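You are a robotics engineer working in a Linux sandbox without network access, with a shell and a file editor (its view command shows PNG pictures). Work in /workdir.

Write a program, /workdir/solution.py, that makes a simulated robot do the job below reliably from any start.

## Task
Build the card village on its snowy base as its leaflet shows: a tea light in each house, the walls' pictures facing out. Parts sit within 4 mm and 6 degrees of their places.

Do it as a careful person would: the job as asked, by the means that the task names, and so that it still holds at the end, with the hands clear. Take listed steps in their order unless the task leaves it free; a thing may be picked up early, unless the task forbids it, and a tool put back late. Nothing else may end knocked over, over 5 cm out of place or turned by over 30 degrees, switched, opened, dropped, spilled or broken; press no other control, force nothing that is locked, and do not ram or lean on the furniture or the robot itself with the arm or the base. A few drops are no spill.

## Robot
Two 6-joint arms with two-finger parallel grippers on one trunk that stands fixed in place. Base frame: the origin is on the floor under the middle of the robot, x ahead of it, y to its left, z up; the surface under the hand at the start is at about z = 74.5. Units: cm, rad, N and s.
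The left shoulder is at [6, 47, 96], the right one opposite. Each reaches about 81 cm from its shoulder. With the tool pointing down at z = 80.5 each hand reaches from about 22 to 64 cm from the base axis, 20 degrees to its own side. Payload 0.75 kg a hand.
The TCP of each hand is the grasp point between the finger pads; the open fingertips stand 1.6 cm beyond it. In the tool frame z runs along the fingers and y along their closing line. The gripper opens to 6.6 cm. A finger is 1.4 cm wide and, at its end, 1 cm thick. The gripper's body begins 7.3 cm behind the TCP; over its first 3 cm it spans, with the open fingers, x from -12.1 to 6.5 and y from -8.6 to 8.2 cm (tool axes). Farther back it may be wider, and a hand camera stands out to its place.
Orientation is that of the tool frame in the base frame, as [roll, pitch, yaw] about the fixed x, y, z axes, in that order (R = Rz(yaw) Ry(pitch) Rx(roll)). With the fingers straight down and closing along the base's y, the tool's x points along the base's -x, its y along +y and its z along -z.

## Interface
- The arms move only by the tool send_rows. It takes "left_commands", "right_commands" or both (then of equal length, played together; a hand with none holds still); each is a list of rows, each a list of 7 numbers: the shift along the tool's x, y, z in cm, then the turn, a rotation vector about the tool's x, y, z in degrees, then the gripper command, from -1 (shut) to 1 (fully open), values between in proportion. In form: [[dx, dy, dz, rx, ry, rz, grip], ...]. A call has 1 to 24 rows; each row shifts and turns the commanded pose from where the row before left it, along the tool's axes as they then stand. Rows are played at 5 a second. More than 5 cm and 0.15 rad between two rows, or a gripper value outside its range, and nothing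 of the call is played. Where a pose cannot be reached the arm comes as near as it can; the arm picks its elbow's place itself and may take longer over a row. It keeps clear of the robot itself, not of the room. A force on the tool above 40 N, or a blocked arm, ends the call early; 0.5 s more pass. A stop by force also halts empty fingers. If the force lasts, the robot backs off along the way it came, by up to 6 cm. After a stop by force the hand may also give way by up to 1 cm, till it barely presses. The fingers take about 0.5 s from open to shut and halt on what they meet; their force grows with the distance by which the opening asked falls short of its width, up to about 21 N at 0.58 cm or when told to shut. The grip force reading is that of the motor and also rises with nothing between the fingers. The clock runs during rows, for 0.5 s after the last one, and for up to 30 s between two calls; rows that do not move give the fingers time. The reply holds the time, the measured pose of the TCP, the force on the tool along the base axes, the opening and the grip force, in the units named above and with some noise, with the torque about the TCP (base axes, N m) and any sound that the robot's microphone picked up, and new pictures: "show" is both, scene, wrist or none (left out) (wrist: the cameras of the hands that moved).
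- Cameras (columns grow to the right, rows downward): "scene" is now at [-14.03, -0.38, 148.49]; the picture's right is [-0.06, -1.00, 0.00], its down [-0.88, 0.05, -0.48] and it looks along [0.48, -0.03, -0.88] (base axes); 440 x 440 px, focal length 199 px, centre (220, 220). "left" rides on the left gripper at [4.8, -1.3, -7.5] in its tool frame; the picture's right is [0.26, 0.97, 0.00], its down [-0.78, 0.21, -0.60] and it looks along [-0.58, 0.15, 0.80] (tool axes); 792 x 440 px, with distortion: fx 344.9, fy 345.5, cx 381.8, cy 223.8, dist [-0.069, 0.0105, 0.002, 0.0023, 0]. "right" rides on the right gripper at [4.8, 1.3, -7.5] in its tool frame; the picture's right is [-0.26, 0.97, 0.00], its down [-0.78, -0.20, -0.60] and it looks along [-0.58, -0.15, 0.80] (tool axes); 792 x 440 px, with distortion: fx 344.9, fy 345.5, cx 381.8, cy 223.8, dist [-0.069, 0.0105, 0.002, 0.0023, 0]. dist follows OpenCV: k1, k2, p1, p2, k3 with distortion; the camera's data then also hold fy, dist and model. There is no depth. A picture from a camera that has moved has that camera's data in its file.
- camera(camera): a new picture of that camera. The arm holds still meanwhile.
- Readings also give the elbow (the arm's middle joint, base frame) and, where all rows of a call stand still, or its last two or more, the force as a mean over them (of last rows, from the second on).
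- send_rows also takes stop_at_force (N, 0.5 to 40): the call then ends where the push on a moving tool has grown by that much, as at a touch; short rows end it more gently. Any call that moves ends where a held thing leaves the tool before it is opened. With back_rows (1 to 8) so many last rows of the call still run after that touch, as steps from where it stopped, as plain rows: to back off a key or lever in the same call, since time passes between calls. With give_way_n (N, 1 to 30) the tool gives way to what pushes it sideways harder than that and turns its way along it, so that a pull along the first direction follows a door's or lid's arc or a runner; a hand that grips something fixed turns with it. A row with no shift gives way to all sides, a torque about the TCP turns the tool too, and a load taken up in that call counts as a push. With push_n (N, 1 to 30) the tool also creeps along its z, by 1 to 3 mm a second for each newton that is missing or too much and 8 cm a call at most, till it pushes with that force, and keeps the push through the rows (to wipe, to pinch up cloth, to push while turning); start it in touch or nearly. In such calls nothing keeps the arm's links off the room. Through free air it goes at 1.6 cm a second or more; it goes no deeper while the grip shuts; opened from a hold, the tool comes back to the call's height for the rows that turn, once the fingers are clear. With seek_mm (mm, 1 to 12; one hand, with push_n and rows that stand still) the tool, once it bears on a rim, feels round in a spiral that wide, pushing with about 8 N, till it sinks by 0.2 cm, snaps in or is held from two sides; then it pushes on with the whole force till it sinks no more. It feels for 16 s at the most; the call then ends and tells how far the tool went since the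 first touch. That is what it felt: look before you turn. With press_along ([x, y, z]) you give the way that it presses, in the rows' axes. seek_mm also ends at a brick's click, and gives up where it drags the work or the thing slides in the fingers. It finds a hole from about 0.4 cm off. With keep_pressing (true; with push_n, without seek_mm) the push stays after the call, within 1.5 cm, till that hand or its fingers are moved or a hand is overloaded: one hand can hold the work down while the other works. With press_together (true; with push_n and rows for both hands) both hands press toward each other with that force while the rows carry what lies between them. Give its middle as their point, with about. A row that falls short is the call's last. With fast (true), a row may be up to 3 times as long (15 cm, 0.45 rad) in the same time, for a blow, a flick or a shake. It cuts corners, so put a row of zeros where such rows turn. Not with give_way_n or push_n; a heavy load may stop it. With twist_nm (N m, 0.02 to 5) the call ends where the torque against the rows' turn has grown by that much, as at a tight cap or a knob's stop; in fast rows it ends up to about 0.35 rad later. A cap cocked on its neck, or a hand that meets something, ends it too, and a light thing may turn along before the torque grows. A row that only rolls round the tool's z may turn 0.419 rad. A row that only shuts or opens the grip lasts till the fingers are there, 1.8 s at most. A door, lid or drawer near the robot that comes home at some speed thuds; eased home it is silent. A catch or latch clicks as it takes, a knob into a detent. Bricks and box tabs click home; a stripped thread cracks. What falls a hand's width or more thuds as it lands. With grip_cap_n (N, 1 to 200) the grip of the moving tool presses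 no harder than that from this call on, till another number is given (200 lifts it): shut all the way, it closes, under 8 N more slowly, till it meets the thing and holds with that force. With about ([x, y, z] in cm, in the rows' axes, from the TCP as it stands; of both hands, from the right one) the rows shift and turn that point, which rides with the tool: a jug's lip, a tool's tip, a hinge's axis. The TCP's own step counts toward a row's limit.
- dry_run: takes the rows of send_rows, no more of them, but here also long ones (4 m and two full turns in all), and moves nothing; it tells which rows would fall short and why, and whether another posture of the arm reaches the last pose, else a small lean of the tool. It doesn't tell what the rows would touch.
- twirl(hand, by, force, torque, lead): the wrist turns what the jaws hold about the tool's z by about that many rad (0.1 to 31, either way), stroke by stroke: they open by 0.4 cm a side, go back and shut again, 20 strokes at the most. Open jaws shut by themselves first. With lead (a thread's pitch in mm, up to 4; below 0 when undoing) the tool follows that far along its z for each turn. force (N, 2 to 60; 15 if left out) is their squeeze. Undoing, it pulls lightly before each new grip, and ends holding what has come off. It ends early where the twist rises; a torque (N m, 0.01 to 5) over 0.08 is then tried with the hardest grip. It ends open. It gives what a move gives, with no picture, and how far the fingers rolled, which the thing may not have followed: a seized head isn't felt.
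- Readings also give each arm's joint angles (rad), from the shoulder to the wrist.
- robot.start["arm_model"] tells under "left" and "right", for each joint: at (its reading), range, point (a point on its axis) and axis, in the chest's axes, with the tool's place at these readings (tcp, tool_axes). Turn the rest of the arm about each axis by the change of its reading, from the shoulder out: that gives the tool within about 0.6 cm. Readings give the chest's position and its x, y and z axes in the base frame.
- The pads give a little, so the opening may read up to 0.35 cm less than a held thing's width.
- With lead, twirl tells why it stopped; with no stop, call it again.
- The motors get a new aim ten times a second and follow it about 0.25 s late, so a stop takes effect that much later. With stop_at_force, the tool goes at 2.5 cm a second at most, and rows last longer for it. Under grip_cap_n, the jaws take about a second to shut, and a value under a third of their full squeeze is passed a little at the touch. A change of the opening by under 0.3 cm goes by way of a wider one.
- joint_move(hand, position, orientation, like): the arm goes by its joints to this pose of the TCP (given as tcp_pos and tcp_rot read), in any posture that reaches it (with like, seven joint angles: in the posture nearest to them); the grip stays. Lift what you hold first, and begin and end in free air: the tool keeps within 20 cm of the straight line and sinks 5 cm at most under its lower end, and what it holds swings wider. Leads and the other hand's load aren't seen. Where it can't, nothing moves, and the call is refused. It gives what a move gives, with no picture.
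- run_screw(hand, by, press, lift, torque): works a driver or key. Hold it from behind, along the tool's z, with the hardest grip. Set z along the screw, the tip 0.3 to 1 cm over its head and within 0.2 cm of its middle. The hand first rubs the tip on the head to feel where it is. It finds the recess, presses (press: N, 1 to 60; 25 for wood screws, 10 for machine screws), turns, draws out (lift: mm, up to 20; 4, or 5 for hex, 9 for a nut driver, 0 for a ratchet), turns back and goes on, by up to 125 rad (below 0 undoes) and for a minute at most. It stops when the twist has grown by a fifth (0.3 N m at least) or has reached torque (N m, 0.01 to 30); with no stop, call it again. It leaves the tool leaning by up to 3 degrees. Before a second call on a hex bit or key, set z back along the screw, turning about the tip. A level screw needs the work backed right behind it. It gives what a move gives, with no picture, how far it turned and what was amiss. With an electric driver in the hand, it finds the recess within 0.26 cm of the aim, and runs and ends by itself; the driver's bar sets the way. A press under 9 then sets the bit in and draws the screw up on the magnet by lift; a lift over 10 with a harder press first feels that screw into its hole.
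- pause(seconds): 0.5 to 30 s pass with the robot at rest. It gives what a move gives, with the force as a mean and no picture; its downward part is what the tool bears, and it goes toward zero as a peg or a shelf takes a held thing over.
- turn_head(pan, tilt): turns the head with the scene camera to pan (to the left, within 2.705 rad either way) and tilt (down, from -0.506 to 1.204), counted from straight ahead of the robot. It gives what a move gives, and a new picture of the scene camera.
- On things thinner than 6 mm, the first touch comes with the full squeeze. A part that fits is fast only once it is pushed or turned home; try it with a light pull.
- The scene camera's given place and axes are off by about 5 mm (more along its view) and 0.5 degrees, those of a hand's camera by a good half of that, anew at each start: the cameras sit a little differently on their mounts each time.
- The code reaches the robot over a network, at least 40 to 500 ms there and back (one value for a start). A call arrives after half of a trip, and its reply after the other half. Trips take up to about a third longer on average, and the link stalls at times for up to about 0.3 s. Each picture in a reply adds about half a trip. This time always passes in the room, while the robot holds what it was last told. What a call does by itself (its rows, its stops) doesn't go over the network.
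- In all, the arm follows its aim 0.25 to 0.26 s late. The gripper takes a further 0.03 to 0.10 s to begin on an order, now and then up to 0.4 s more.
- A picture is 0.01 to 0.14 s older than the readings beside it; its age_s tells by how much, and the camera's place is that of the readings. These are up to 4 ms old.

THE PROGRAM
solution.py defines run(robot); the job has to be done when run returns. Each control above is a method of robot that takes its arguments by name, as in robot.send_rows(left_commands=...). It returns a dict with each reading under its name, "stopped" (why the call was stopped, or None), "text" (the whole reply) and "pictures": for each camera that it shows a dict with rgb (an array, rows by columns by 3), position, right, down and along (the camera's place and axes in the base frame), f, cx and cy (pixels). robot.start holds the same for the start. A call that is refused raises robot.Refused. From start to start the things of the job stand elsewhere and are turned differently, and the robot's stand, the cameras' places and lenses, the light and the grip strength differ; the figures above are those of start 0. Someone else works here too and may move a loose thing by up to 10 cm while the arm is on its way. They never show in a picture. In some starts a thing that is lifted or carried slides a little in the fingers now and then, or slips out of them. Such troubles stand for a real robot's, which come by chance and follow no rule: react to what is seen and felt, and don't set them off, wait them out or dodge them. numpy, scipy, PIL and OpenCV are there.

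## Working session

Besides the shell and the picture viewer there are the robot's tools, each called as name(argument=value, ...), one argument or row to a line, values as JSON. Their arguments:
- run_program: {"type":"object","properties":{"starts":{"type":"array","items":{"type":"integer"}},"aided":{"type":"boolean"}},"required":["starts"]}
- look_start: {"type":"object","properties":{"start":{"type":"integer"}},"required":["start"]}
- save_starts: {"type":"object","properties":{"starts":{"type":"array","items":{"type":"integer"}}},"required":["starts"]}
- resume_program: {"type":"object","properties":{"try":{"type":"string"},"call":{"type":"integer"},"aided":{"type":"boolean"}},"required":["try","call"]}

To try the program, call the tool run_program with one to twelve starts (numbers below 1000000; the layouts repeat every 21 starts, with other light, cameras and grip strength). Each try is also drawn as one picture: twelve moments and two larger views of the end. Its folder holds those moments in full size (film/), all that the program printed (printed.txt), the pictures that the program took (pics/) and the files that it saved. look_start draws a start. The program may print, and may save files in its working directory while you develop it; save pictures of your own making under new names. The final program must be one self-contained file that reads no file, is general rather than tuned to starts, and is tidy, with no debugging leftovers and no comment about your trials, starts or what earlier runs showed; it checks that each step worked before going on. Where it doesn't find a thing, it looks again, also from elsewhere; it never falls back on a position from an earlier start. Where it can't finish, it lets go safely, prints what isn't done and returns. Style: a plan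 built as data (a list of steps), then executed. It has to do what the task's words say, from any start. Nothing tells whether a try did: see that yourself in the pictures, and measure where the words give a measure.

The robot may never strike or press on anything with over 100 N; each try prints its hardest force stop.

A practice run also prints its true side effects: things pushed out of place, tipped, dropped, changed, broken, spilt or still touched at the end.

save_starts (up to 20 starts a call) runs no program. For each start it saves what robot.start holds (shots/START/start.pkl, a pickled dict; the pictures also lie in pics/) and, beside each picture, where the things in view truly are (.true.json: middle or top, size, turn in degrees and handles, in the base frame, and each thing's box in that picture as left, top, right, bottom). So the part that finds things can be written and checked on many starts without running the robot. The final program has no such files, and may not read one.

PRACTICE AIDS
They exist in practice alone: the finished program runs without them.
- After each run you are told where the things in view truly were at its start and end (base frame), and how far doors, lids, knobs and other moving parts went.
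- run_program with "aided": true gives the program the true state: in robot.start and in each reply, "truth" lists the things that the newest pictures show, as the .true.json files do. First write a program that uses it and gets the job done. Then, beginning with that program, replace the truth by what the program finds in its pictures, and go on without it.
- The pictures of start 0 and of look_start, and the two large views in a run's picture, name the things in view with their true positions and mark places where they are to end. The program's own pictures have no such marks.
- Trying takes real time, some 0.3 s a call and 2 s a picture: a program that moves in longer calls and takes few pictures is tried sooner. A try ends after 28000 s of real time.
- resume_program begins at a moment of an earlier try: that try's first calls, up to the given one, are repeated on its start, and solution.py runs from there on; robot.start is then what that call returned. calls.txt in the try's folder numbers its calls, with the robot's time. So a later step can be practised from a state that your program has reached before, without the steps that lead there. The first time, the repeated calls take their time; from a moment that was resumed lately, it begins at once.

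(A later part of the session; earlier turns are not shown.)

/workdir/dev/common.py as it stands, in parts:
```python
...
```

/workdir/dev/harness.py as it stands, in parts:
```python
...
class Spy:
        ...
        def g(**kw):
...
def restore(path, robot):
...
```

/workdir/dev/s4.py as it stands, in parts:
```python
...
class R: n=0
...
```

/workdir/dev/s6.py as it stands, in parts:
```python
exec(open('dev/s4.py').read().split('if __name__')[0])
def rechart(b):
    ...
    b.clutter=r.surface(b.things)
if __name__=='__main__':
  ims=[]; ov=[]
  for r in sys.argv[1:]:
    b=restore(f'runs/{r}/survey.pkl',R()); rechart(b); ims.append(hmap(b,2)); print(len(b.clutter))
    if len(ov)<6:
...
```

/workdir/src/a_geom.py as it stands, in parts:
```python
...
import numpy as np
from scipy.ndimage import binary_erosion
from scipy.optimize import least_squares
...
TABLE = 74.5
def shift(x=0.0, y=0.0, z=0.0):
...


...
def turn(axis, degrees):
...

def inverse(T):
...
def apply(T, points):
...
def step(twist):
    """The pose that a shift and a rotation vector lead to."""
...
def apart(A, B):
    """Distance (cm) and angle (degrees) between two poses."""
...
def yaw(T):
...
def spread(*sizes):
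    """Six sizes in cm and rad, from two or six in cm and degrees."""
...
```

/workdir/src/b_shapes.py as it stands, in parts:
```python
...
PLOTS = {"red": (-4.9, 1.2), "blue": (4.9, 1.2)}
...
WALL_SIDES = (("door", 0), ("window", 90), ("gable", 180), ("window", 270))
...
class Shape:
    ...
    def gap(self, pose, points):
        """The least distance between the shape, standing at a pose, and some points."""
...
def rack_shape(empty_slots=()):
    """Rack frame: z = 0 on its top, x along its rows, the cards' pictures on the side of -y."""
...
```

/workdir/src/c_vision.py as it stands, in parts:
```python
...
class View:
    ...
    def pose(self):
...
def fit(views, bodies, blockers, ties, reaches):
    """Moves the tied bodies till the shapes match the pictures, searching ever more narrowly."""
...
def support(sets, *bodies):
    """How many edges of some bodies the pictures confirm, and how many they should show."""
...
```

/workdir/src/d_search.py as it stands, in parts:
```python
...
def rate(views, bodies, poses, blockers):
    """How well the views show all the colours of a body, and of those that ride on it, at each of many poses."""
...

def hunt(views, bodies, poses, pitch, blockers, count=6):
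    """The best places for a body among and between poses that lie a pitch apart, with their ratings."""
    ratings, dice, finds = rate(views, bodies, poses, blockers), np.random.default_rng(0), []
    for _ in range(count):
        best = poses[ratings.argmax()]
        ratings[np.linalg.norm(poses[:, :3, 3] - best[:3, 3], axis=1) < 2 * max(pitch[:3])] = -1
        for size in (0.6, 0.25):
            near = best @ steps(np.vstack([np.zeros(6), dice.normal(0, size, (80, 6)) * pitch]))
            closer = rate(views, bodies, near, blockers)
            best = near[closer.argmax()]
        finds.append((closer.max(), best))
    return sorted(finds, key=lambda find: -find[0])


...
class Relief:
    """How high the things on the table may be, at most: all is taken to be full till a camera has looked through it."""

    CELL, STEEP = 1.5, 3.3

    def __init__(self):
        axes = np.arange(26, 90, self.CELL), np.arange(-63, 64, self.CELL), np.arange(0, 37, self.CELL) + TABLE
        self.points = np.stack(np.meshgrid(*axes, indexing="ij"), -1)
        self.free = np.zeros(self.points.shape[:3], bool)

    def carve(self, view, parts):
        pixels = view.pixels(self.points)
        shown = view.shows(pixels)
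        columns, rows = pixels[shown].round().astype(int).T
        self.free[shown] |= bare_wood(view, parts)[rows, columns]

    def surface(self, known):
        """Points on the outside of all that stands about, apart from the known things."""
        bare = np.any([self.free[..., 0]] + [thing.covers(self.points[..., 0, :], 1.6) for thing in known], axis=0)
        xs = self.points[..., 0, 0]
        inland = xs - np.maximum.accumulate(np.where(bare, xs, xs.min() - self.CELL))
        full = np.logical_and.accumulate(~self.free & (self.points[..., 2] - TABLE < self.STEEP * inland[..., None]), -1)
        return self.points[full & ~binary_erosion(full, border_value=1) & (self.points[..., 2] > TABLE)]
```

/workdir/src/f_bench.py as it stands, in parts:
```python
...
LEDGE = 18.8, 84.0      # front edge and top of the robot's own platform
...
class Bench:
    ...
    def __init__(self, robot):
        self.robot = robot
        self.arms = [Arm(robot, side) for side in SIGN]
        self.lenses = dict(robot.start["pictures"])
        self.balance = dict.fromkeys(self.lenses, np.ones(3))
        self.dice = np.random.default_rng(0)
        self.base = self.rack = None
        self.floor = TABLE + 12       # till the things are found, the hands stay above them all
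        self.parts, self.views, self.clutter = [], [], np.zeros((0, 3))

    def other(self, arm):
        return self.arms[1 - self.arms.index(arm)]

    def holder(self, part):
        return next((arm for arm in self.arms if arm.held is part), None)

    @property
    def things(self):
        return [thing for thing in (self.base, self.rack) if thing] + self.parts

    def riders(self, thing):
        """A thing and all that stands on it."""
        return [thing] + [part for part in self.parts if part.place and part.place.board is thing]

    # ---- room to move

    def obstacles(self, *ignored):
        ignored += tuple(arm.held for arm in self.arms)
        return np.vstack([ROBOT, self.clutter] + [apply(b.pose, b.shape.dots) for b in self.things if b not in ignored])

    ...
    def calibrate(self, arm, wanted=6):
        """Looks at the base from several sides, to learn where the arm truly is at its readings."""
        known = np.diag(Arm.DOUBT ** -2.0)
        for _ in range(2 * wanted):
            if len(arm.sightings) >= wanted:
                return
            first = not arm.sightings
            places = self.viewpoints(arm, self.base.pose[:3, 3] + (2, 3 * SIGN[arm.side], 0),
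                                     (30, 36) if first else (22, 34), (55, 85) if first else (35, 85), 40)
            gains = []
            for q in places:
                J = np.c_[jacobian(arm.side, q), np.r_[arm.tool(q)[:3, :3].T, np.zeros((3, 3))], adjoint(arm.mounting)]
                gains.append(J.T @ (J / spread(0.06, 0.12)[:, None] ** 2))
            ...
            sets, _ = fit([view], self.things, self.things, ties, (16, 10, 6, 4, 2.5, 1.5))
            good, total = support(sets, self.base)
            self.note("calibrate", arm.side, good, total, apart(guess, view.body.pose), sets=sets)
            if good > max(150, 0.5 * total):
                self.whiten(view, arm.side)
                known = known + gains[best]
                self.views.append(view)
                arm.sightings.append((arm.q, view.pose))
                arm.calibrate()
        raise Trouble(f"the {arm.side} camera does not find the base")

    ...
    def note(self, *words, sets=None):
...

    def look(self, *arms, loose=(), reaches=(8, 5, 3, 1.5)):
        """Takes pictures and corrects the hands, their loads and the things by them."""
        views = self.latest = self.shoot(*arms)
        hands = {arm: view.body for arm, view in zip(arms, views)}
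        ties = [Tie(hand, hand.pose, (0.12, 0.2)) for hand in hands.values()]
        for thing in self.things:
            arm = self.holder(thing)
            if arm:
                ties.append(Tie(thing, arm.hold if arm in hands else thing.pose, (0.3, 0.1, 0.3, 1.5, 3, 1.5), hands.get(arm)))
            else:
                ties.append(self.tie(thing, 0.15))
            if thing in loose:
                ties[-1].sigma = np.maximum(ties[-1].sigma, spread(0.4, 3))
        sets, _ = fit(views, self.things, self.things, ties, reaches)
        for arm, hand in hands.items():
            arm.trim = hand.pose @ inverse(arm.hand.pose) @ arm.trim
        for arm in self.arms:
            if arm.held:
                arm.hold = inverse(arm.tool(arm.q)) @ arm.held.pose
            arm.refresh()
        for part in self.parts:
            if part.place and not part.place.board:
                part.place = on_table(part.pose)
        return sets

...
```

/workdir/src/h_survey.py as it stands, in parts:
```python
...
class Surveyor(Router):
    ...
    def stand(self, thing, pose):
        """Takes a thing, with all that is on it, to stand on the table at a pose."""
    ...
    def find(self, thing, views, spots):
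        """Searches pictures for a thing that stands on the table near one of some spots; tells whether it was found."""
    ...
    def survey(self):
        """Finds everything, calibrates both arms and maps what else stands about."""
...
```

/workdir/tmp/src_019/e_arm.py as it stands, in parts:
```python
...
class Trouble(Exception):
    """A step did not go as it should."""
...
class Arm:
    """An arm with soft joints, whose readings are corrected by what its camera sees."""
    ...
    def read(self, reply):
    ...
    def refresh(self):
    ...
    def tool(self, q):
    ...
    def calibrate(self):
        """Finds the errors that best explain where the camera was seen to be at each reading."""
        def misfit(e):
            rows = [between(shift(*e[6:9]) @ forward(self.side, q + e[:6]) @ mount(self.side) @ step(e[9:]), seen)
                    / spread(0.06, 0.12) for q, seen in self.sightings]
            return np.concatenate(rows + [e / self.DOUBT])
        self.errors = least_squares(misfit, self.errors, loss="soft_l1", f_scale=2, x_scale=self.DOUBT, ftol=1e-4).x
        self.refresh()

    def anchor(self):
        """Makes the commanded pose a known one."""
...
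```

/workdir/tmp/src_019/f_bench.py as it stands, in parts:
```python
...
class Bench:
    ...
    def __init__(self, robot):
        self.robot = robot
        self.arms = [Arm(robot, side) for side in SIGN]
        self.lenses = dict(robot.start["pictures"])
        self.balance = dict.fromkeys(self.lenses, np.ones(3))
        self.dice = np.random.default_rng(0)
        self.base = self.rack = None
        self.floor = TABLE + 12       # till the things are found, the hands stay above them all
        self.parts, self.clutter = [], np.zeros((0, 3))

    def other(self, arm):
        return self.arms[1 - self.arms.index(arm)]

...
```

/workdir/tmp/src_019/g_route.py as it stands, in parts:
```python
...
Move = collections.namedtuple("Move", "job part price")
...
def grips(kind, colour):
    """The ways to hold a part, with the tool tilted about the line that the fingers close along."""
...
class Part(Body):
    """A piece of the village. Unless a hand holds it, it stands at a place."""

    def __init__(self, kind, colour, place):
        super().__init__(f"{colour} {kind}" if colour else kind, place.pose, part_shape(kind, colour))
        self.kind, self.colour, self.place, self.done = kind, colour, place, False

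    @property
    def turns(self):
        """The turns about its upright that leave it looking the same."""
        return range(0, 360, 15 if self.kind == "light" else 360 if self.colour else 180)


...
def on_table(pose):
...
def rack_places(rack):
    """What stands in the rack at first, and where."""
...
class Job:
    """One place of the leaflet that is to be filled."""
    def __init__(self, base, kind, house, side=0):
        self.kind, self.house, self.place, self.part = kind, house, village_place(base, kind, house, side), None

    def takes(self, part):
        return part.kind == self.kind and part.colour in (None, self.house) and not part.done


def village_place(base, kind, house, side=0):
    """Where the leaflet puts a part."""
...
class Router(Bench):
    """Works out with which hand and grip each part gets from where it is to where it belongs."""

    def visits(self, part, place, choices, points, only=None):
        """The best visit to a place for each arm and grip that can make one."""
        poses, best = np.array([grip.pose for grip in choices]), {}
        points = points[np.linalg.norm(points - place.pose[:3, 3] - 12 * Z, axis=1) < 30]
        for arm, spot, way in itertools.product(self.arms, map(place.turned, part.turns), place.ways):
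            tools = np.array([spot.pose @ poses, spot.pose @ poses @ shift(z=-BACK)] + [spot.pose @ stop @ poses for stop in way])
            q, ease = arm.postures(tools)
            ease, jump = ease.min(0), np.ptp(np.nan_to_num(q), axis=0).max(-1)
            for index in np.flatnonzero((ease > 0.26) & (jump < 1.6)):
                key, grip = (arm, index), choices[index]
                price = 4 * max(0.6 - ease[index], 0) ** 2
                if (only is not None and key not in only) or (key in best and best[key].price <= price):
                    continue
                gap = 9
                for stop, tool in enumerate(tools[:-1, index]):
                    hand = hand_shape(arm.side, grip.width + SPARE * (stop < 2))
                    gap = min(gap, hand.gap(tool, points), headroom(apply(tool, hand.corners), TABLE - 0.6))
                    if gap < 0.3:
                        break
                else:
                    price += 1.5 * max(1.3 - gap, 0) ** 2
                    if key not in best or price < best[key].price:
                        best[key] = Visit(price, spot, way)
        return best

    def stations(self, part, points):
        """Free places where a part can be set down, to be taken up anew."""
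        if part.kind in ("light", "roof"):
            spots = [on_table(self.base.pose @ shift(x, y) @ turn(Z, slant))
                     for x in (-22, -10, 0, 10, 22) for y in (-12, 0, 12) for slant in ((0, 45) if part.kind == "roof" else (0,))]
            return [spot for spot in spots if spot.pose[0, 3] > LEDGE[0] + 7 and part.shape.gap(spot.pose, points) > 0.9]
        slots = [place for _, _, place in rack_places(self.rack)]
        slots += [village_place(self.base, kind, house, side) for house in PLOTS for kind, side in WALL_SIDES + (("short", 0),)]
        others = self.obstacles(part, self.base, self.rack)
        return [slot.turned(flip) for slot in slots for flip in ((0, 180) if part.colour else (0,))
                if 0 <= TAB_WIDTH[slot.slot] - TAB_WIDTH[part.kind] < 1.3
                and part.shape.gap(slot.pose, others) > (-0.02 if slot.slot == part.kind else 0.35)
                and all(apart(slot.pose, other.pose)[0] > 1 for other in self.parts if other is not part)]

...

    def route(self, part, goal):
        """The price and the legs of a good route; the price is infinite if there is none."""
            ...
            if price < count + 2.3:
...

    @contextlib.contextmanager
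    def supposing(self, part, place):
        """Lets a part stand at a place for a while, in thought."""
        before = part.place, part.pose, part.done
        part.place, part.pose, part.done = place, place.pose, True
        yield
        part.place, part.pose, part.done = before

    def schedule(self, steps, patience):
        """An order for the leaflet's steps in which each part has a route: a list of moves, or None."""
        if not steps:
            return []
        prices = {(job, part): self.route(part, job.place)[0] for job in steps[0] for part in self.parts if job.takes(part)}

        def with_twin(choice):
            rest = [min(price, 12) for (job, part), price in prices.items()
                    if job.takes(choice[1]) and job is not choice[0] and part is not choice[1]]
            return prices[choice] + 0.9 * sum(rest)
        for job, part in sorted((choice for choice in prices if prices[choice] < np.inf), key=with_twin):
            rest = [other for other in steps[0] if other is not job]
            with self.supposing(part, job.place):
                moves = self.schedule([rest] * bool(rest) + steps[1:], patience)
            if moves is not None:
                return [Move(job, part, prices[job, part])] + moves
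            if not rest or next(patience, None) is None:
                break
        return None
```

View /workdir/tmp/a.png

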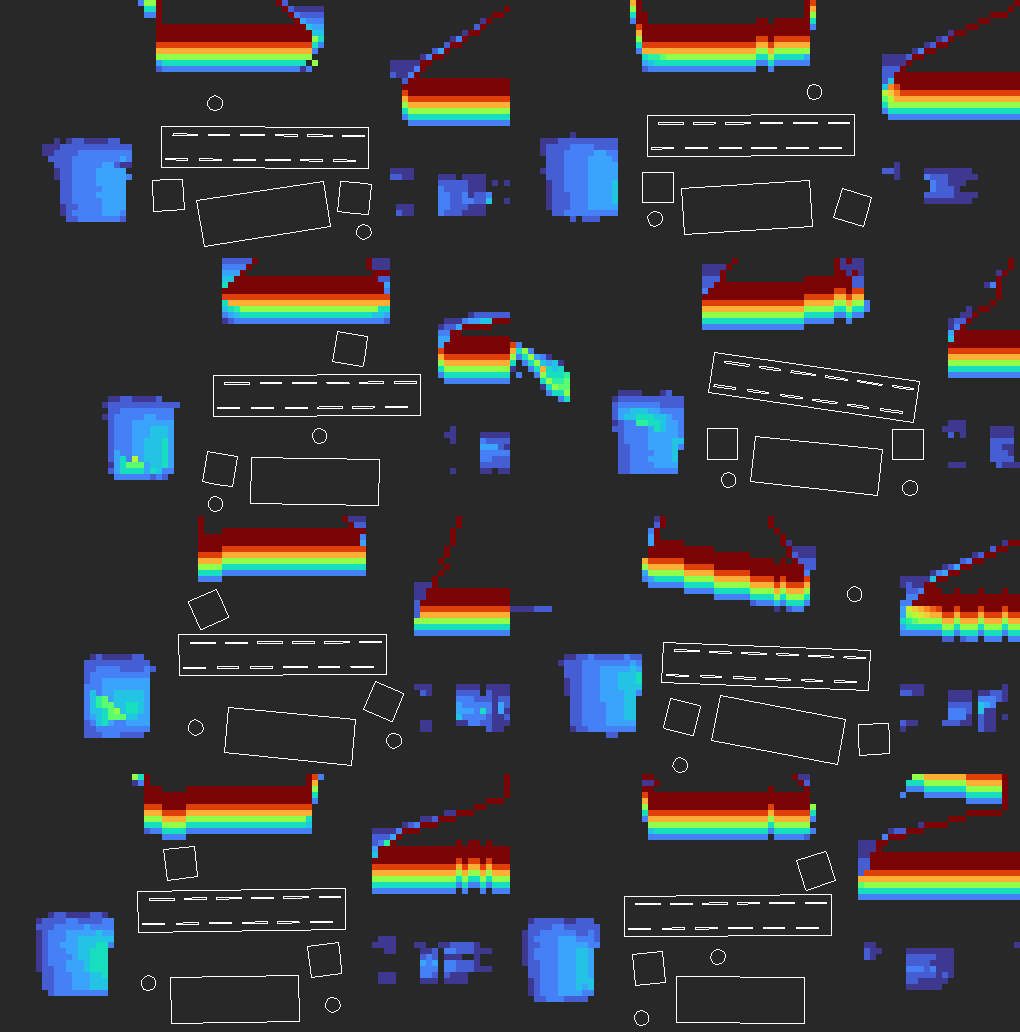

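View /workdir/tmp/b.png

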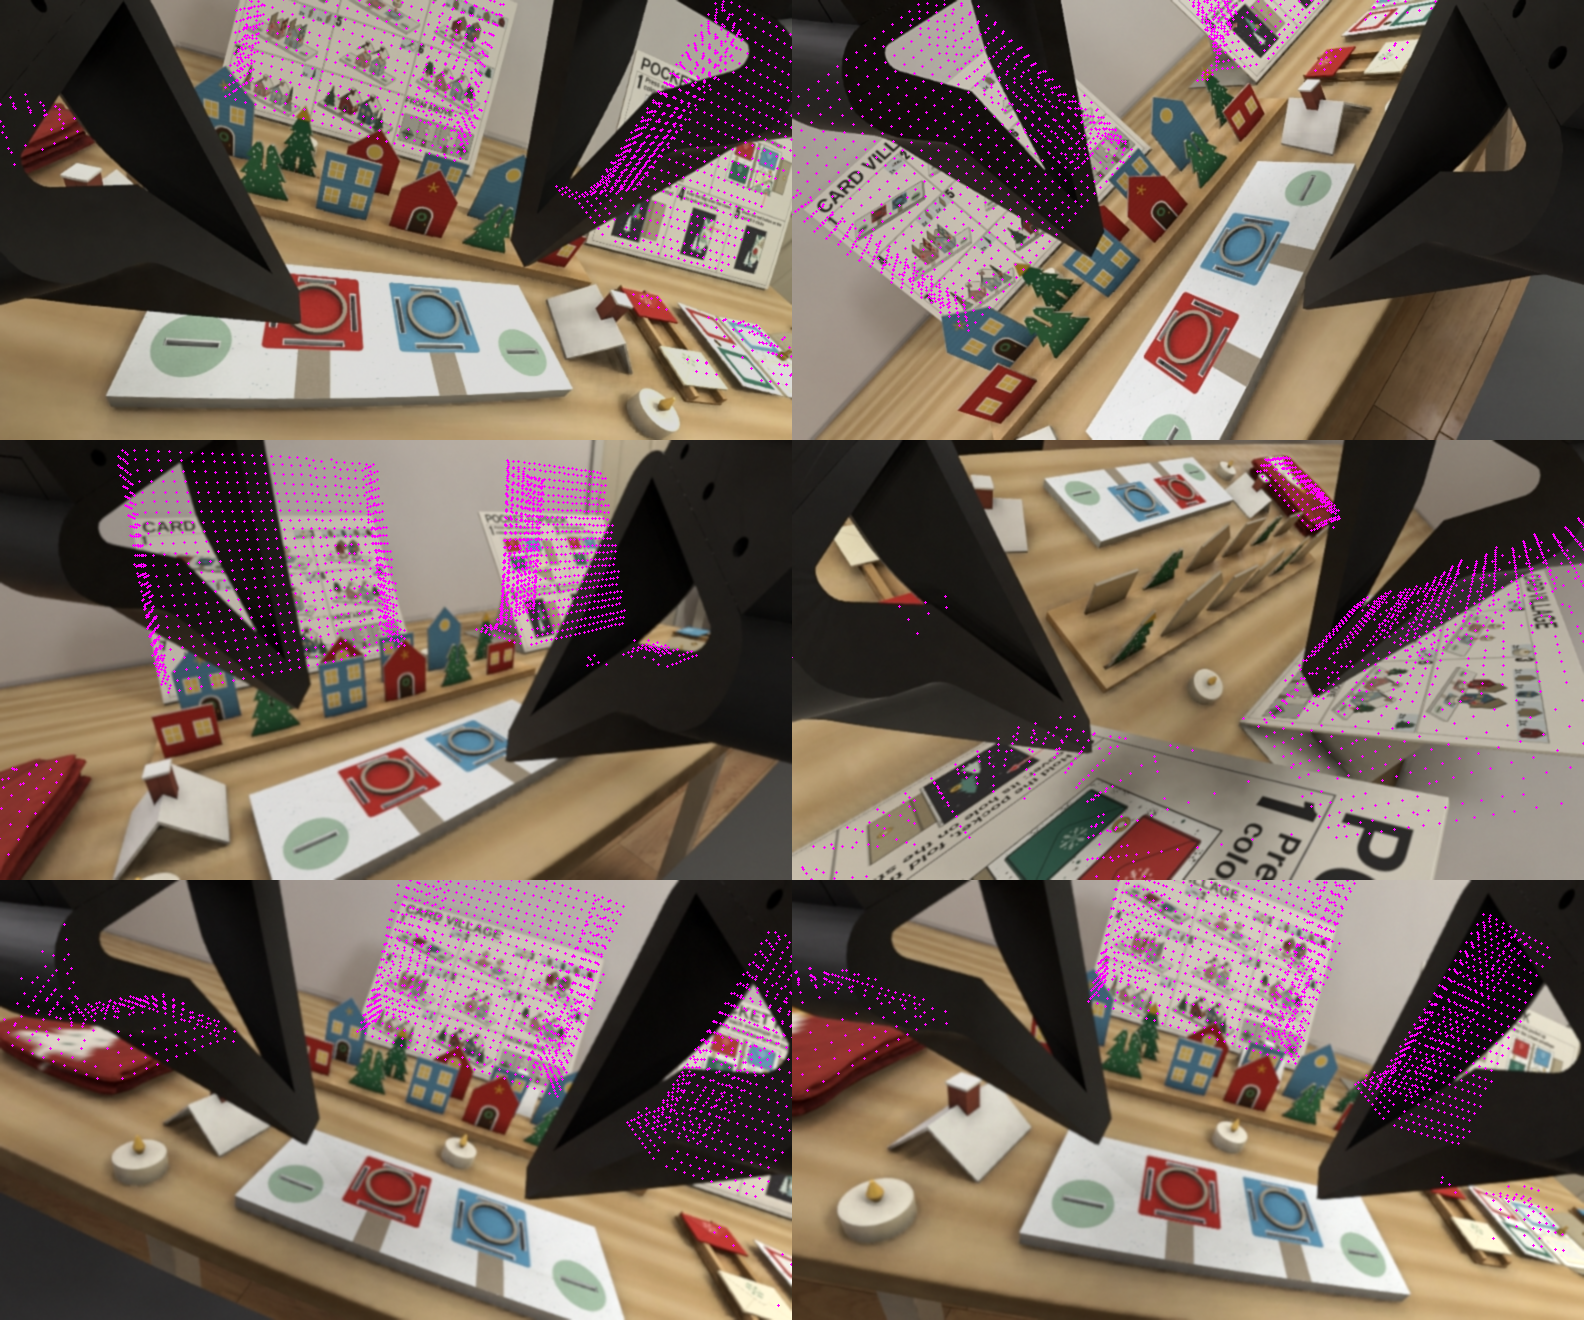

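```bash
cd /workdir; python - <<'EOF'
def sub(f,a,b,n=1):
    s=open(f).read(); assert s.count(a)>=1,(f,a); assert n==0 or s.count(a)==n,(f,a,s.count(a)); open(f,'w').write(s.replace(a,b))
f='src/d_search.py'
sub(f,'''        full = np.logical_and.accumulate(~self.free & (self.points[..., 2] - TABLE < self.STEEP * inland[..., None]), -1)
        return self.points[full & ~binary_erosion(full, border_value=1) & (self.points[..., 2] > TABLE)]
''','''        heights = self.points[..., 2] - TABLE
        full = np.logical_and.accumulate(~self.free & (heights < np.minimum(self.STEEP * inland, self.TALLEST)[..., None]), -1)
        full |= binary_dilation(full, np.ones((1, 7, 1))) & ~self.free & (heights > 8)      # boards overhang their feet
        return self.points[full & ~binary_erosion(full, border_value=1) & (heights > 0)]
''')
sub(f,'np.arange(0, 37, self.CELL)','np.arange(0, 32, self.CELL)')
sub(f,'''    CELL, STEEP = 1.5, 3.3
''','''    CELL = 1.5
    STEEP, TALLEST = 3.3, 31    # what is tall leans back, as a leaflet on its stand does
''')
sub('src/a_geom.py','import binary_erosion','import binary_dilation, binary_erosion')
EOF
cat > dev/plan5.py <<'EOF'
exec(open('dev/s6.py').read().split('if __name__')[0].replace("exec(open('dev/s4.py').read().split('","")) if 0 else None
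exec(open('dev/s4.py').read().split('if __name__')[0])
def rechart(b):
    r=Relief()
    for v in b.views: r.carve(v,[p for p in b.parts if p.place.board])
    b.clutter=r.surface(b.things)
STEPS=[[("light","red",0),("light","blue",0)],
 [(k,h,s) for h in PLOTS for k,s in WALL_SIDES if k!='window'],[(k,h,s) for h in PLOTS for k,s in WALL_SIDES if k=='window'],
 [("roof",h,0) for h in PLOTS],[("short",h,0) for h in PLOTS],[("tall",h,0) for h in PLOTS]]
def tl(g): return round(np.degrees(np.arccos(-g.pose[2,2])))
if __name__=='__main__':
  for r in sys.argv[1:]:
    b=restore(f'runs/{r}/survey.pkl',R()); rechart(b); b.views=[]; home=b.rack.pose
    for tow in (0,2,3.6):
        b.stand(b.rack,shift(-tow)@home); out=[]
        for p in b.parts:
            ch=grips(p.kind,p.colour); v=b.visits(p,p.place,ch,b.obstacles(p))
            if not v or min(x.price for x in v.values())>0.3: out.append(f"{p.name}({p.pose[0,3]:.0f},{p.pose[1,3]:.0f}):{min([x.price for x in v.values()]+[9]):.2f}")
        gaps=[(t.name,round(b.rack.shape.gap(b.rack.pose,apply(t.pose,t.shape.dots)),1)) for t in b.things if t not in b.riders(b.rack)]
        print(r,tow,out,[g for g in gaps if g[1]<1],flush=True)
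EOF
python dev/plan5.py 020_start{0,1,2,3,10,12,16,17}
```

```text
020_start0 0 ['short(50,-14):0.31', 'light(64,10):9.00'] []
020_start0 2 ['light(64,10):1.14'] [('roof', 0.9)]
020_start0 3.6 [] [('base', -0.0), ('roof', -0.3), ('roof', -0.4)]
020_start1 0 ['short(53,-8):0.52', 'blue window(59,-2):9.00', 'light(67,-12):9.00'] []
020_start1 2 ['short(51,-8):0.52', 'blue window(57,-2):0.56', 'light(67,-12):9.00'] []
020_start1 3.6 ['short(49,-8):0.52'] [('roof', 0.3)]
020_start2 0 ['short(52,-2):0.47', 'tall(59,-4):9.00'] []
020_start2 2 ['tall(57,-4):0.36'] []
020_start2 3.6 [] [('light', -0.3)]
020_start3 0 ['short(56,2):9.00', 'blue door(63,7):9.00', 'tall(62,-1):9.00'] []
020_start3 2 ['short(54,2):9.00', 'blue door(61,7):9.00', 'tall(60,-1):9.00'] [('roof', 0.3)]
020_start3 3.6 ['short(53,2):0.51', 'blue door(60,7):9.00', 'tall(59,-1):0.36'] [('roof', -0.6)]
020_start10 0 ['red gable(58,-4):0.64', 'roof(66,12):9.00'] []
020_start10 2 ['roof(66,12):9.00'] [('roof', -0.2)]
020_start10 3.6 [] [('roof', -0.6)]
020_start12 0 ['short(49,-12):0.45'] []
020_start12 2 ['short(47,-12):0.34'] [('base', 0.6)]
020_start12 3.6 [] [('base', -0.2), ('roof', 0.3)]
020_start16 0 ['short(53,-8):0.49', 'blue window(59,-2):9.00', 'roof(67,19):9.00'] []
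020_start16 2 ['short(51,-8):0.49', 'blue window(57,-2):0.91', 'roof(67,19):0.98'] []
020_start16 3.6 ['short(49,-8):0.49'] [('roof', -0.3)]
020_start17 0 ['short(51,-2):0.54', 'roof(66,-13):0.43'] []
020_start17 2 ['short(49,-2):0.54', 'roof(66,-13):0.43'] []
020_start17 3.6 ['short(48,-2):0.54', 'roof(66,-13):0.43'] [('light', -0.3), ('roof', 0.2)]
```

```bash
cd /workdir; python - <<'EOF'
def sub(f,a,b,n=1):
    s=open(f).read(); assert s.count(a)>=1,(f,a); assert n==0 or s.count(a)==n,(f,a,s.count(a)); open(f,'w').write(s.replace(a,b))
def cut(f,a,b,new):
    s=open(f).read(); i=s.index(a); j=s.index(b,i) if b else len(s); open(f,'w').write(s[:i]+new+s[j:])
# ---- search
f='src/d_search.py'
sub(f,'''def hunt(views, bodies, poses, pitch, blockers, count=6):''','''def hunt(views, bodies, poses, pitch, blockers, count=8):''')
sub(f,'''        ratings[np.linalg.norm(poses[:, :3, 3] - best[:3, 3], axis=1) < 2 * max(pitch[:3])] = -1
''','''        alike = np.linalg.norm(poses[:, :3, :3] - best[:3, :3], axis=(1, 2)) <= 4.5 * max(pitch[3:])
        ratings[alike & (np.linalg.norm(poses[:, :3, 3] - best[:3, 3], axis=1) < 3 * max(pitch[:3]))] = -1
''')
sub(f,'''    ratings, dice, finds = rate(views, bodies, poses, blockers), np.random.default_rng(0), []
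''','''    ratings, dice = rate(views, bodies, poses, blockers), np.random.default_rng(0)
''')
sub(f,'''        finds.append((closer.max(), best))
    return sorted(finds, key=lambda find: -find[0])
''','''        yield closer.max(), best
''')
# ---- arm
f='src/e_arm.py'
sub(f,'''        """Finds the errors that best explain where the camera was seen to be at each reading."""''','''        """Finds the errors that best explain where the camera was seen to be at each reading; returns the worst misfit (cm)."""''')
sub(f,'''ftol=1e-4).x
        self.refresh()
''','''ftol=1e-4).x
        self.refresh()
        return max(apart(self.tool(q) @ self.mounting, seen)[0] for q, seen in self.sightings)
''')
# ---- bench
f='src/f_bench.py'
sub(f,'''        self.parts, self.views, self.clutter = [], [], np.zeros((0, 3))
''','''        self.parts, self.clutter = [], np.zeros((0, 3))
        self.views, self.latest = [], []      # the pictures of the last search, and of the last look
        self.doubted = []                     # things that may have moved
''')
sub(f,'''    def riders(self, thing):''','''    @property
    def grounded(self):
        """The things that stand on the table itself."""
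        return [self.base, self.rack] + [part for part in self.parts if part.place and not part.place.board]

    def riders(self, thing):''')
sub(f,'''        known = np.diag(Arm.DOUBT ** -2.0)
''','''        known = np.diag(Arm.DOUBT ** -2.0)
        arm.errors, arm.sightings = np.zeros(15), []
''')
sub(f,'''                arm.calibrate()
        raise''','''                misfit = arm.calibrate()
                self.note("misfit", misfit)
                if misfit > 0.5:
                    break
        raise''')
sub(f,'''        raise Trouble(f"the {arm.side} camera does not find the base")''','''        raise Trouble(f"the {arm.side} camera does not find the base where it was")''')
sub(f,'''    def look(self, *arms, loose=(), reaches=(8, 5, 3, 1.5)):
        """Takes pictures and corrects the hands, their loads and the things by them."""
''','''    def doubt(self, sets):
        """Marks the things that the pictures should show, but don't."""
        for thing in self.grounded:
            good, total = support(sets, *self.riders(thing))
            if good < 0.2 * total - 6 and thing not in self.doubted:
                self.note("doubted", thing.name, good, total)
                self.doubted.append(thing)

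    def look(self, *arms):
        """Takes pictures and corrects the hands, their loads and the things by them."""
        self.rack.shape = rack_shape(tuple((*place.offset[:2, 3], kind) for kind, _, place in rack_places(self.rack)
                                           if all(apart(place.pose, part.pose)[0] > 2 for part in self.parts)))
''')
sub(f,'''            if thing in loose:
                ties[-1].sigma = np.maximum(ties[-1].sigma, spread(0.4, 3))
        sets, _ = fit(views, self.things, self.things, ties, reaches)
''','''        sets, _ = fit(views, self.things, self.things, ties, (8, 5, 3, 1.5))
''')
sub(f,'''        for part in self.parts:
            if part.place and not part.place.board:
                part.place = on_table(part.pose)
        return sets''','''        for part in self.grounded[2:]:
            part.place = on_table(part.pose)
        self.doubt(sets)
        return sets''')
# ---- routes
f='src/g_route.py'
sub(f,'''    """Works out with which hand and grip each part gets from where it is to where it belongs."""

''','''    """Works out with which hand and grip each part gets from where it is to where it belongs."""

    def __init__(self, robot):
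        super().__init__(robot)
        self.mishaps = []       # hand poses at which something has gone wrong

    def wariness(self, arm, pose):
        return sum(np.exp(-np.dot(apart(pose, bad), (0.3, 0.04)) ** 2) for culprit, bad in self.mishaps if culprit is arm)

''')
sub(f,'''                price = 4 * max(0.6 - ease[index], 0) ** 2
''','''                price = 4 * max(0.6 - ease[index], 0) ** 2 + self.wariness(arm, tools[0, index])
''')
sub(f,'''            return [spot for spot in spots if spot.pose[0, 3] > LEDGE[0] + 7 and''','''            return [spot for spot in spots if spot.pose[0, 3] > LEDGE[0] + 10 and''')
cut(f,'    @contextlib.contextmanager',None,'''    @contextlib.contextmanager
    def supposing(self):
        """Lets things be moved in thought, and puts them back."""
        before = [(thing, vars(thing).copy()) for thing in self.things + self.arms]
        try:
            yield
        finally:
            for thing, state in before:
                vars(thing).update(state)

    def stand(self, thing, pose):
        """Takes a thing, with all that is on it, to stand on the table at a pose."""
        for part in self.riders(thing)[1:]:
            part.pose = pose @ inverse(thing.pose) @ part.pose
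        thing.pose = pose
        if isinstance(thing, Part):
            thing.place = on_table(pose)

    def schedule(self, jobs, patience):
        """An order for the jobs of one step in which each part has a route: a list of moves, or None."""
        if not jobs:
            return []
        parts = [arm.held for arm in self.arms if arm.held] or self.parts
        prices = {(job, part): self.route(part, job.place)[0] for job in jobs for part in parts if job.takes(part)}

        def with_twin(choice):
            rest = [min(price, 12) for (job, part), price in prices.items()
                    if job.takes(choice[1]) and job is not choice[0] and part is not choice[1]]
            return prices[choice] + 0.9 * sum(rest)
        for job, part in sorted((choice for choice in prices if prices[choice] < np.inf), key=with_twin):
            with self.supposing():
                part.place, part.pose, part.job = job.place, job.place.pose, job
                for arm in self.arms:
                    arm.held = None
                moves = self.schedule([other for other in jobs if other is not job], patience)
            if moves is not None:
                return [Move(job, part, prices[job, part])] + moves
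            if next(patience, None) is None:
                break
        return None

    def hardship(self, steps):
        """How hard the parts of these steps are to take up, with most weight on the first step."""
        total, gone = 0, []
        for jobs in steps:
            parts = [part for part in self.parts if any(job.takes(part) for job in jobs)]
            for part in parts:
                choices = grips(part.kind, part.colour)
                visits = self.visits(part, part.place, choices, self.obstacles(part, *gone))
                total += (1 if gone else 3) * min([3] + [visit.price + 0.2 * choices[index].price for (_, index), visit in visits.items()])
            gone += parts
        return total

    def handier_rack(self, steps):
        """Where the rack, hardly moved from its first place, makes the parts easier to take up; None if nowhere."""
        points = self.obstacles(*self.riders(self.rack))
        least = min(0.7, self.rack.shape.gap(self.rack.pose, points))
        best, goal = self.hardship(steps) - 0.7, None
        for x, y, angle in itertools.product((0, -1.2, -2.4, -3.6), (-3, -1.5, 0, 1.5, 3), (-10, -5, -2.5, 0, 2.5, 5, 10)):
            pose = shift(x, y) @ self.rack_home @ turn(Z, angle)
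            if np.hypot(x, y) < 3.95 and self.rack.shape.gap(pose, points) >= least:
                effort = np.dot(apart(self.rack.pose, pose), (0.08, 0.03))
                with self.supposing():
                    self.stand(self.rack, pose)
                    best, goal = min((best, goal), (self.hardship(steps) + effort, pose), key=lambda choice: choice[0])
        return goal
''')
sub(f,'''self.kind, self.colour, self.place, self.done = kind, colour, place, False''','''self.kind, self.colour, self.place, self.job = kind, colour, place, None''')
sub(f,'''    """A piece of the village. Unless a hand holds it, it stands at a place."""''','''    """A piece of the village. Unless a hand holds it, it stands at a place; once that is the right one, it has a job."""''')
sub(f,'''self.kind, self.house, self.place, self.part = kind, house, village_place(base, kind, house, side), None''','''self.kind, self.house, self.place = kind, house, village_place(base, kind, house, side)''')
sub(f,'and not part.done','and not part.job')
sub(f,'''        self.mishaps = []       # hand poses at which something has gone wrong
''','''        self.mishaps = []       # hand poses at which something has gone wrong
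        self.rack_home = None
''')
EOF
cat > dev/plan6.py <<'EOF'
exec(open('dev/plan5.py').read().split("if __name__=='__main__':\n  for r")[0])
for r in sys.argv[1:]:
    b=restore(f'runs/{r}/survey.pkl',R()); rechart(b); b.views=[]; b.rack_home=b.rack.pose; b.mishaps=[]; b.floor=TABLE
    for p in b.parts: p.job=None
    steps_=[[Job(b.base,*j) for j in st] for st in STEPS]; out=[]; t0=time.time()
    for i,jobs in enumerate(steps_):
        for k in range(3):
            moves=b.schedule(jobs,iter(range(4)))
            if moves is not None and all(b.route(m.part,m.job.place)[1][0].pick.price<1 for m in moves[:1]) and b.hardship([jobs])<5: break
            t1=time.time(); h=b.hardship(steps_[i:]); g=b.handier_rack(steps_[i:])
            if g is None: out.append(f'NO TOW({time.time()-t1:.0f}s)'); break
            b.stand(b.rack,g); out.append(f'TOW{(g-b.rack_home)[:2,3].round(1)} {yaw(g)-yaw(b.rack_home):.0f} {h:.1f}>{b.hardship(steps_[i:]):.1f} ({time.time()-t1:.0f}s)')
        if moves is None: out.append('STUCK'); break
        for m in moves:
            price,legs=b.route(m.part,m.job.place)
            out.append(f"{m.job.house[0]}{m.job.kind[:2]}:"+'+'.join(l.arm.side[0]+str(tl(l.grip)) for l in legs)+f'({price:.1f})')
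            p=m.part; p.job=m.job; p.place=m.job.place; p.pose=p.place.pose
    print(r,f'{time.time()-t0:.0f}s',*out,flush=True)
EOF
export OMP_NUM_THREADS=1 OPENBLAS_NUM_THREADS=1; (python dev/plan6.py 020_start{0,1,2,3} > tmp/p1.txt 2>&1 &) ; timeout 570 python dev/plan6.py 020_start{10,12,16,17}; cat tmp/p1.txt
```

```text
020_start10 75s rli:l15(1.5) bli:r20(1.5) rdo:r5(1.0) bga:r10(1.0) bdo:l30(1.2) rga:r45+r0(2.8) rwi:l0(1.7) rwi:r0(1.7) bwi:r25+r0(2.9) bwi:r30+r0(2.9) bro:r0(1.0) rro:l40(1.4) bsh:r5(1.0) rsh:l15(1.0) bta:r0(1.5) rta:l55(2.2)
020_start12 86s rli:l15(1.5) bli:r35(1.7) bga:r10(1.0) rdo:r15(1.1) bdo:l15(1.1) rga:l40+l5(2.4) rwi:l0(1.7) rwi:r0(1.7) bwi:r30+r0(2.9) bwi:r40+r0(3.1) bro:r0(1.0) rro:l5(1.0) rsh:l0(1.0) bsh:r5(1.0) bta:r0(1.5) rta:l15(1.7)
020_start16 113s bli:r15(1.5) rli:l15(1.5) bdo:l5(1.0) rdo:l30(1.4) bga:r35+l0(2.3) rga:l45+l0(2.4) rwi:l0(1.7) rwi:r30+l25+l0(4.7) bwi:l10(2.1) bwi:r55+r0(4.8) TOW[-2.4 -3. ] 0 9.1>0.2 (15s) bro:r0(1.0) rro:l30(1.4) rsh:l0(1.0) bsh:r5(1.0) bta:r0(1.5) rta:l15(1.7)
020_start17 75s rli:l15(1.5) bli:l15(1.6) bdo:l0(1.0) rdo:l20(1.1) rga:l25(1.3) bga:r45+r0(2.5) bwi:l0(1.7) bwi:l50+l10(3.9) rwi:l0(1.7) rwi:r40+l20+l0(4.5) rro:l0(1.0) bro:r30(1.7) rsh:l0(1.0) bsh:r20(1.1) rta:l10(1.6) bta:r15(1.8)
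020_start0 157s TOW[-1.2  3. ] 2 9.6>2.5 (70s) bli:r15(1.5) rli:l30(2.8) bdo:l15(1.0) rdo:r15(1.1) bga:r10(1.1) rga:l30+l0(2.2) rwi:l0(1.7) rwi:r0(1.7) bwi:r35+r0(3.0) bwi:r40+r0(3.1) rro:l0(1.0) bro:r0(1.0) rsh:l0(1.0) bsh:r5(1.0) bta:r0(1.5) rta:l10(1.6)
```

```bash
cd /workdir; ls; wc -l src/*.py dev/*.py; cat tmp/p1.txt; ps aux | grep python | head
```

```text
__pycache__
dev
pics
runs
shots
solution.py
src
start0
tmp
   155 src/a_geom.py
   259 src/b_shapes.py
   234 src/c_vision.py
    85 src/d_search.py
   177 src/e_arm.py
   274 src/f_bench.py
   258 src/g_route.py
   108 src/h_survey.py
   153 src/i_build.py
    14 dev/aid.py
    14 dev/common.py
    17 dev/dry.py
    14 dev/e1.py
    20 dev/e10.py
    28 dev/e11.py
    17 dev/e12.py
    31 dev/e13.py
    18 dev/e14.py
    32 dev/e15.py
     9 dev/e16.py
    24 dev/e2.py
    43 dev/e3.py
    25 dev/e4.py
    40 dev/e5.py
    28 dev/e6.py
    37 dev/e7.py
    28 dev/e8.py
    27 dev/e9.py
    19 dev/fake.py
     9 dev/fr.py
    18 dev/fr2.py
    81 dev/harness.py
    35 dev/id1.py
    28 dev/id2.py
     8 dev/id3.py
    12 dev/id4.py
    23 dev/id5.py
    40 dev/kin.py
    22 dev/layouts.py
    11 dev/lg.py
    39 dev/lib0.py
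    56 dev/lib1.py
    25 dev/m4.py
     9 dev/m5.py
    26 dev/m6.py
    16 dev/m7.py
    13 dev/m8.py
    83 dev/meas.py
    44 dev/meas2.py
    12 dev/meas3.py
    33 dev/plan0.py
    32 dev/plan1.py
    34 dev/plan2.py
    17 dev/plan3.py
    16 dev/plan4.py
    20 dev/plan5.py
    18 dev/plan6.py
    24 dev/s1.py
    17 dev/s2.py
     3 dev/s3.py
    14 dev/s4.py
     7 dev/s5.py
    16 dev/s6.py
    14 dev/sh.py
    16 dev/sum.py
    12 dev/t1.py
     8 dev/t2.py
    13 dev/t3.py
    10 dev/t4.py
    16 dev/t5.py
    53 dev/util.py
  3191 total
020_start0 157s TOW[-1.2  3. ] 2 9.6>2.5 (70s) bli:r15(1.5) rli:l30(2.8) bdo:l15(1.0) rdo:r15(1.1) bga:r10(1.1) rga:l30+l0(2.2) rwi:l0(1.7) rwi:r0(1.7) bwi:r35+r0(3.0) bwi:r40+r0(3.1) rro:l0(1.0) bro:r0(1.0) rsh:l0(1.0) bsh:r5(1.0) bta:r0(1.5) rta:l10(1.6)
020_start1 206s TOW[-3.6  1.5] -5 10.0>0.4 (117s) rli:l15(1.5) bli:r35(1.7) bdo:l0(1.0) rdo:l20(1.1) rga:l20(1.4) bga:r15+r10(2.1) bwi:l0(1.7) bwi:r45+l10(4.1) rwi:l0(1.7) rwi:r20+l20+l0(4.7) rro:l0(1.0) bro:r5(1.0) rsh:l0(1.0) bsh:r5(1.0) bta:r0(1.5) rta:l5(1.6)
agent     5023  0.0  0.0   4320  2668 ?        S    13:11   0:00 grep python
```

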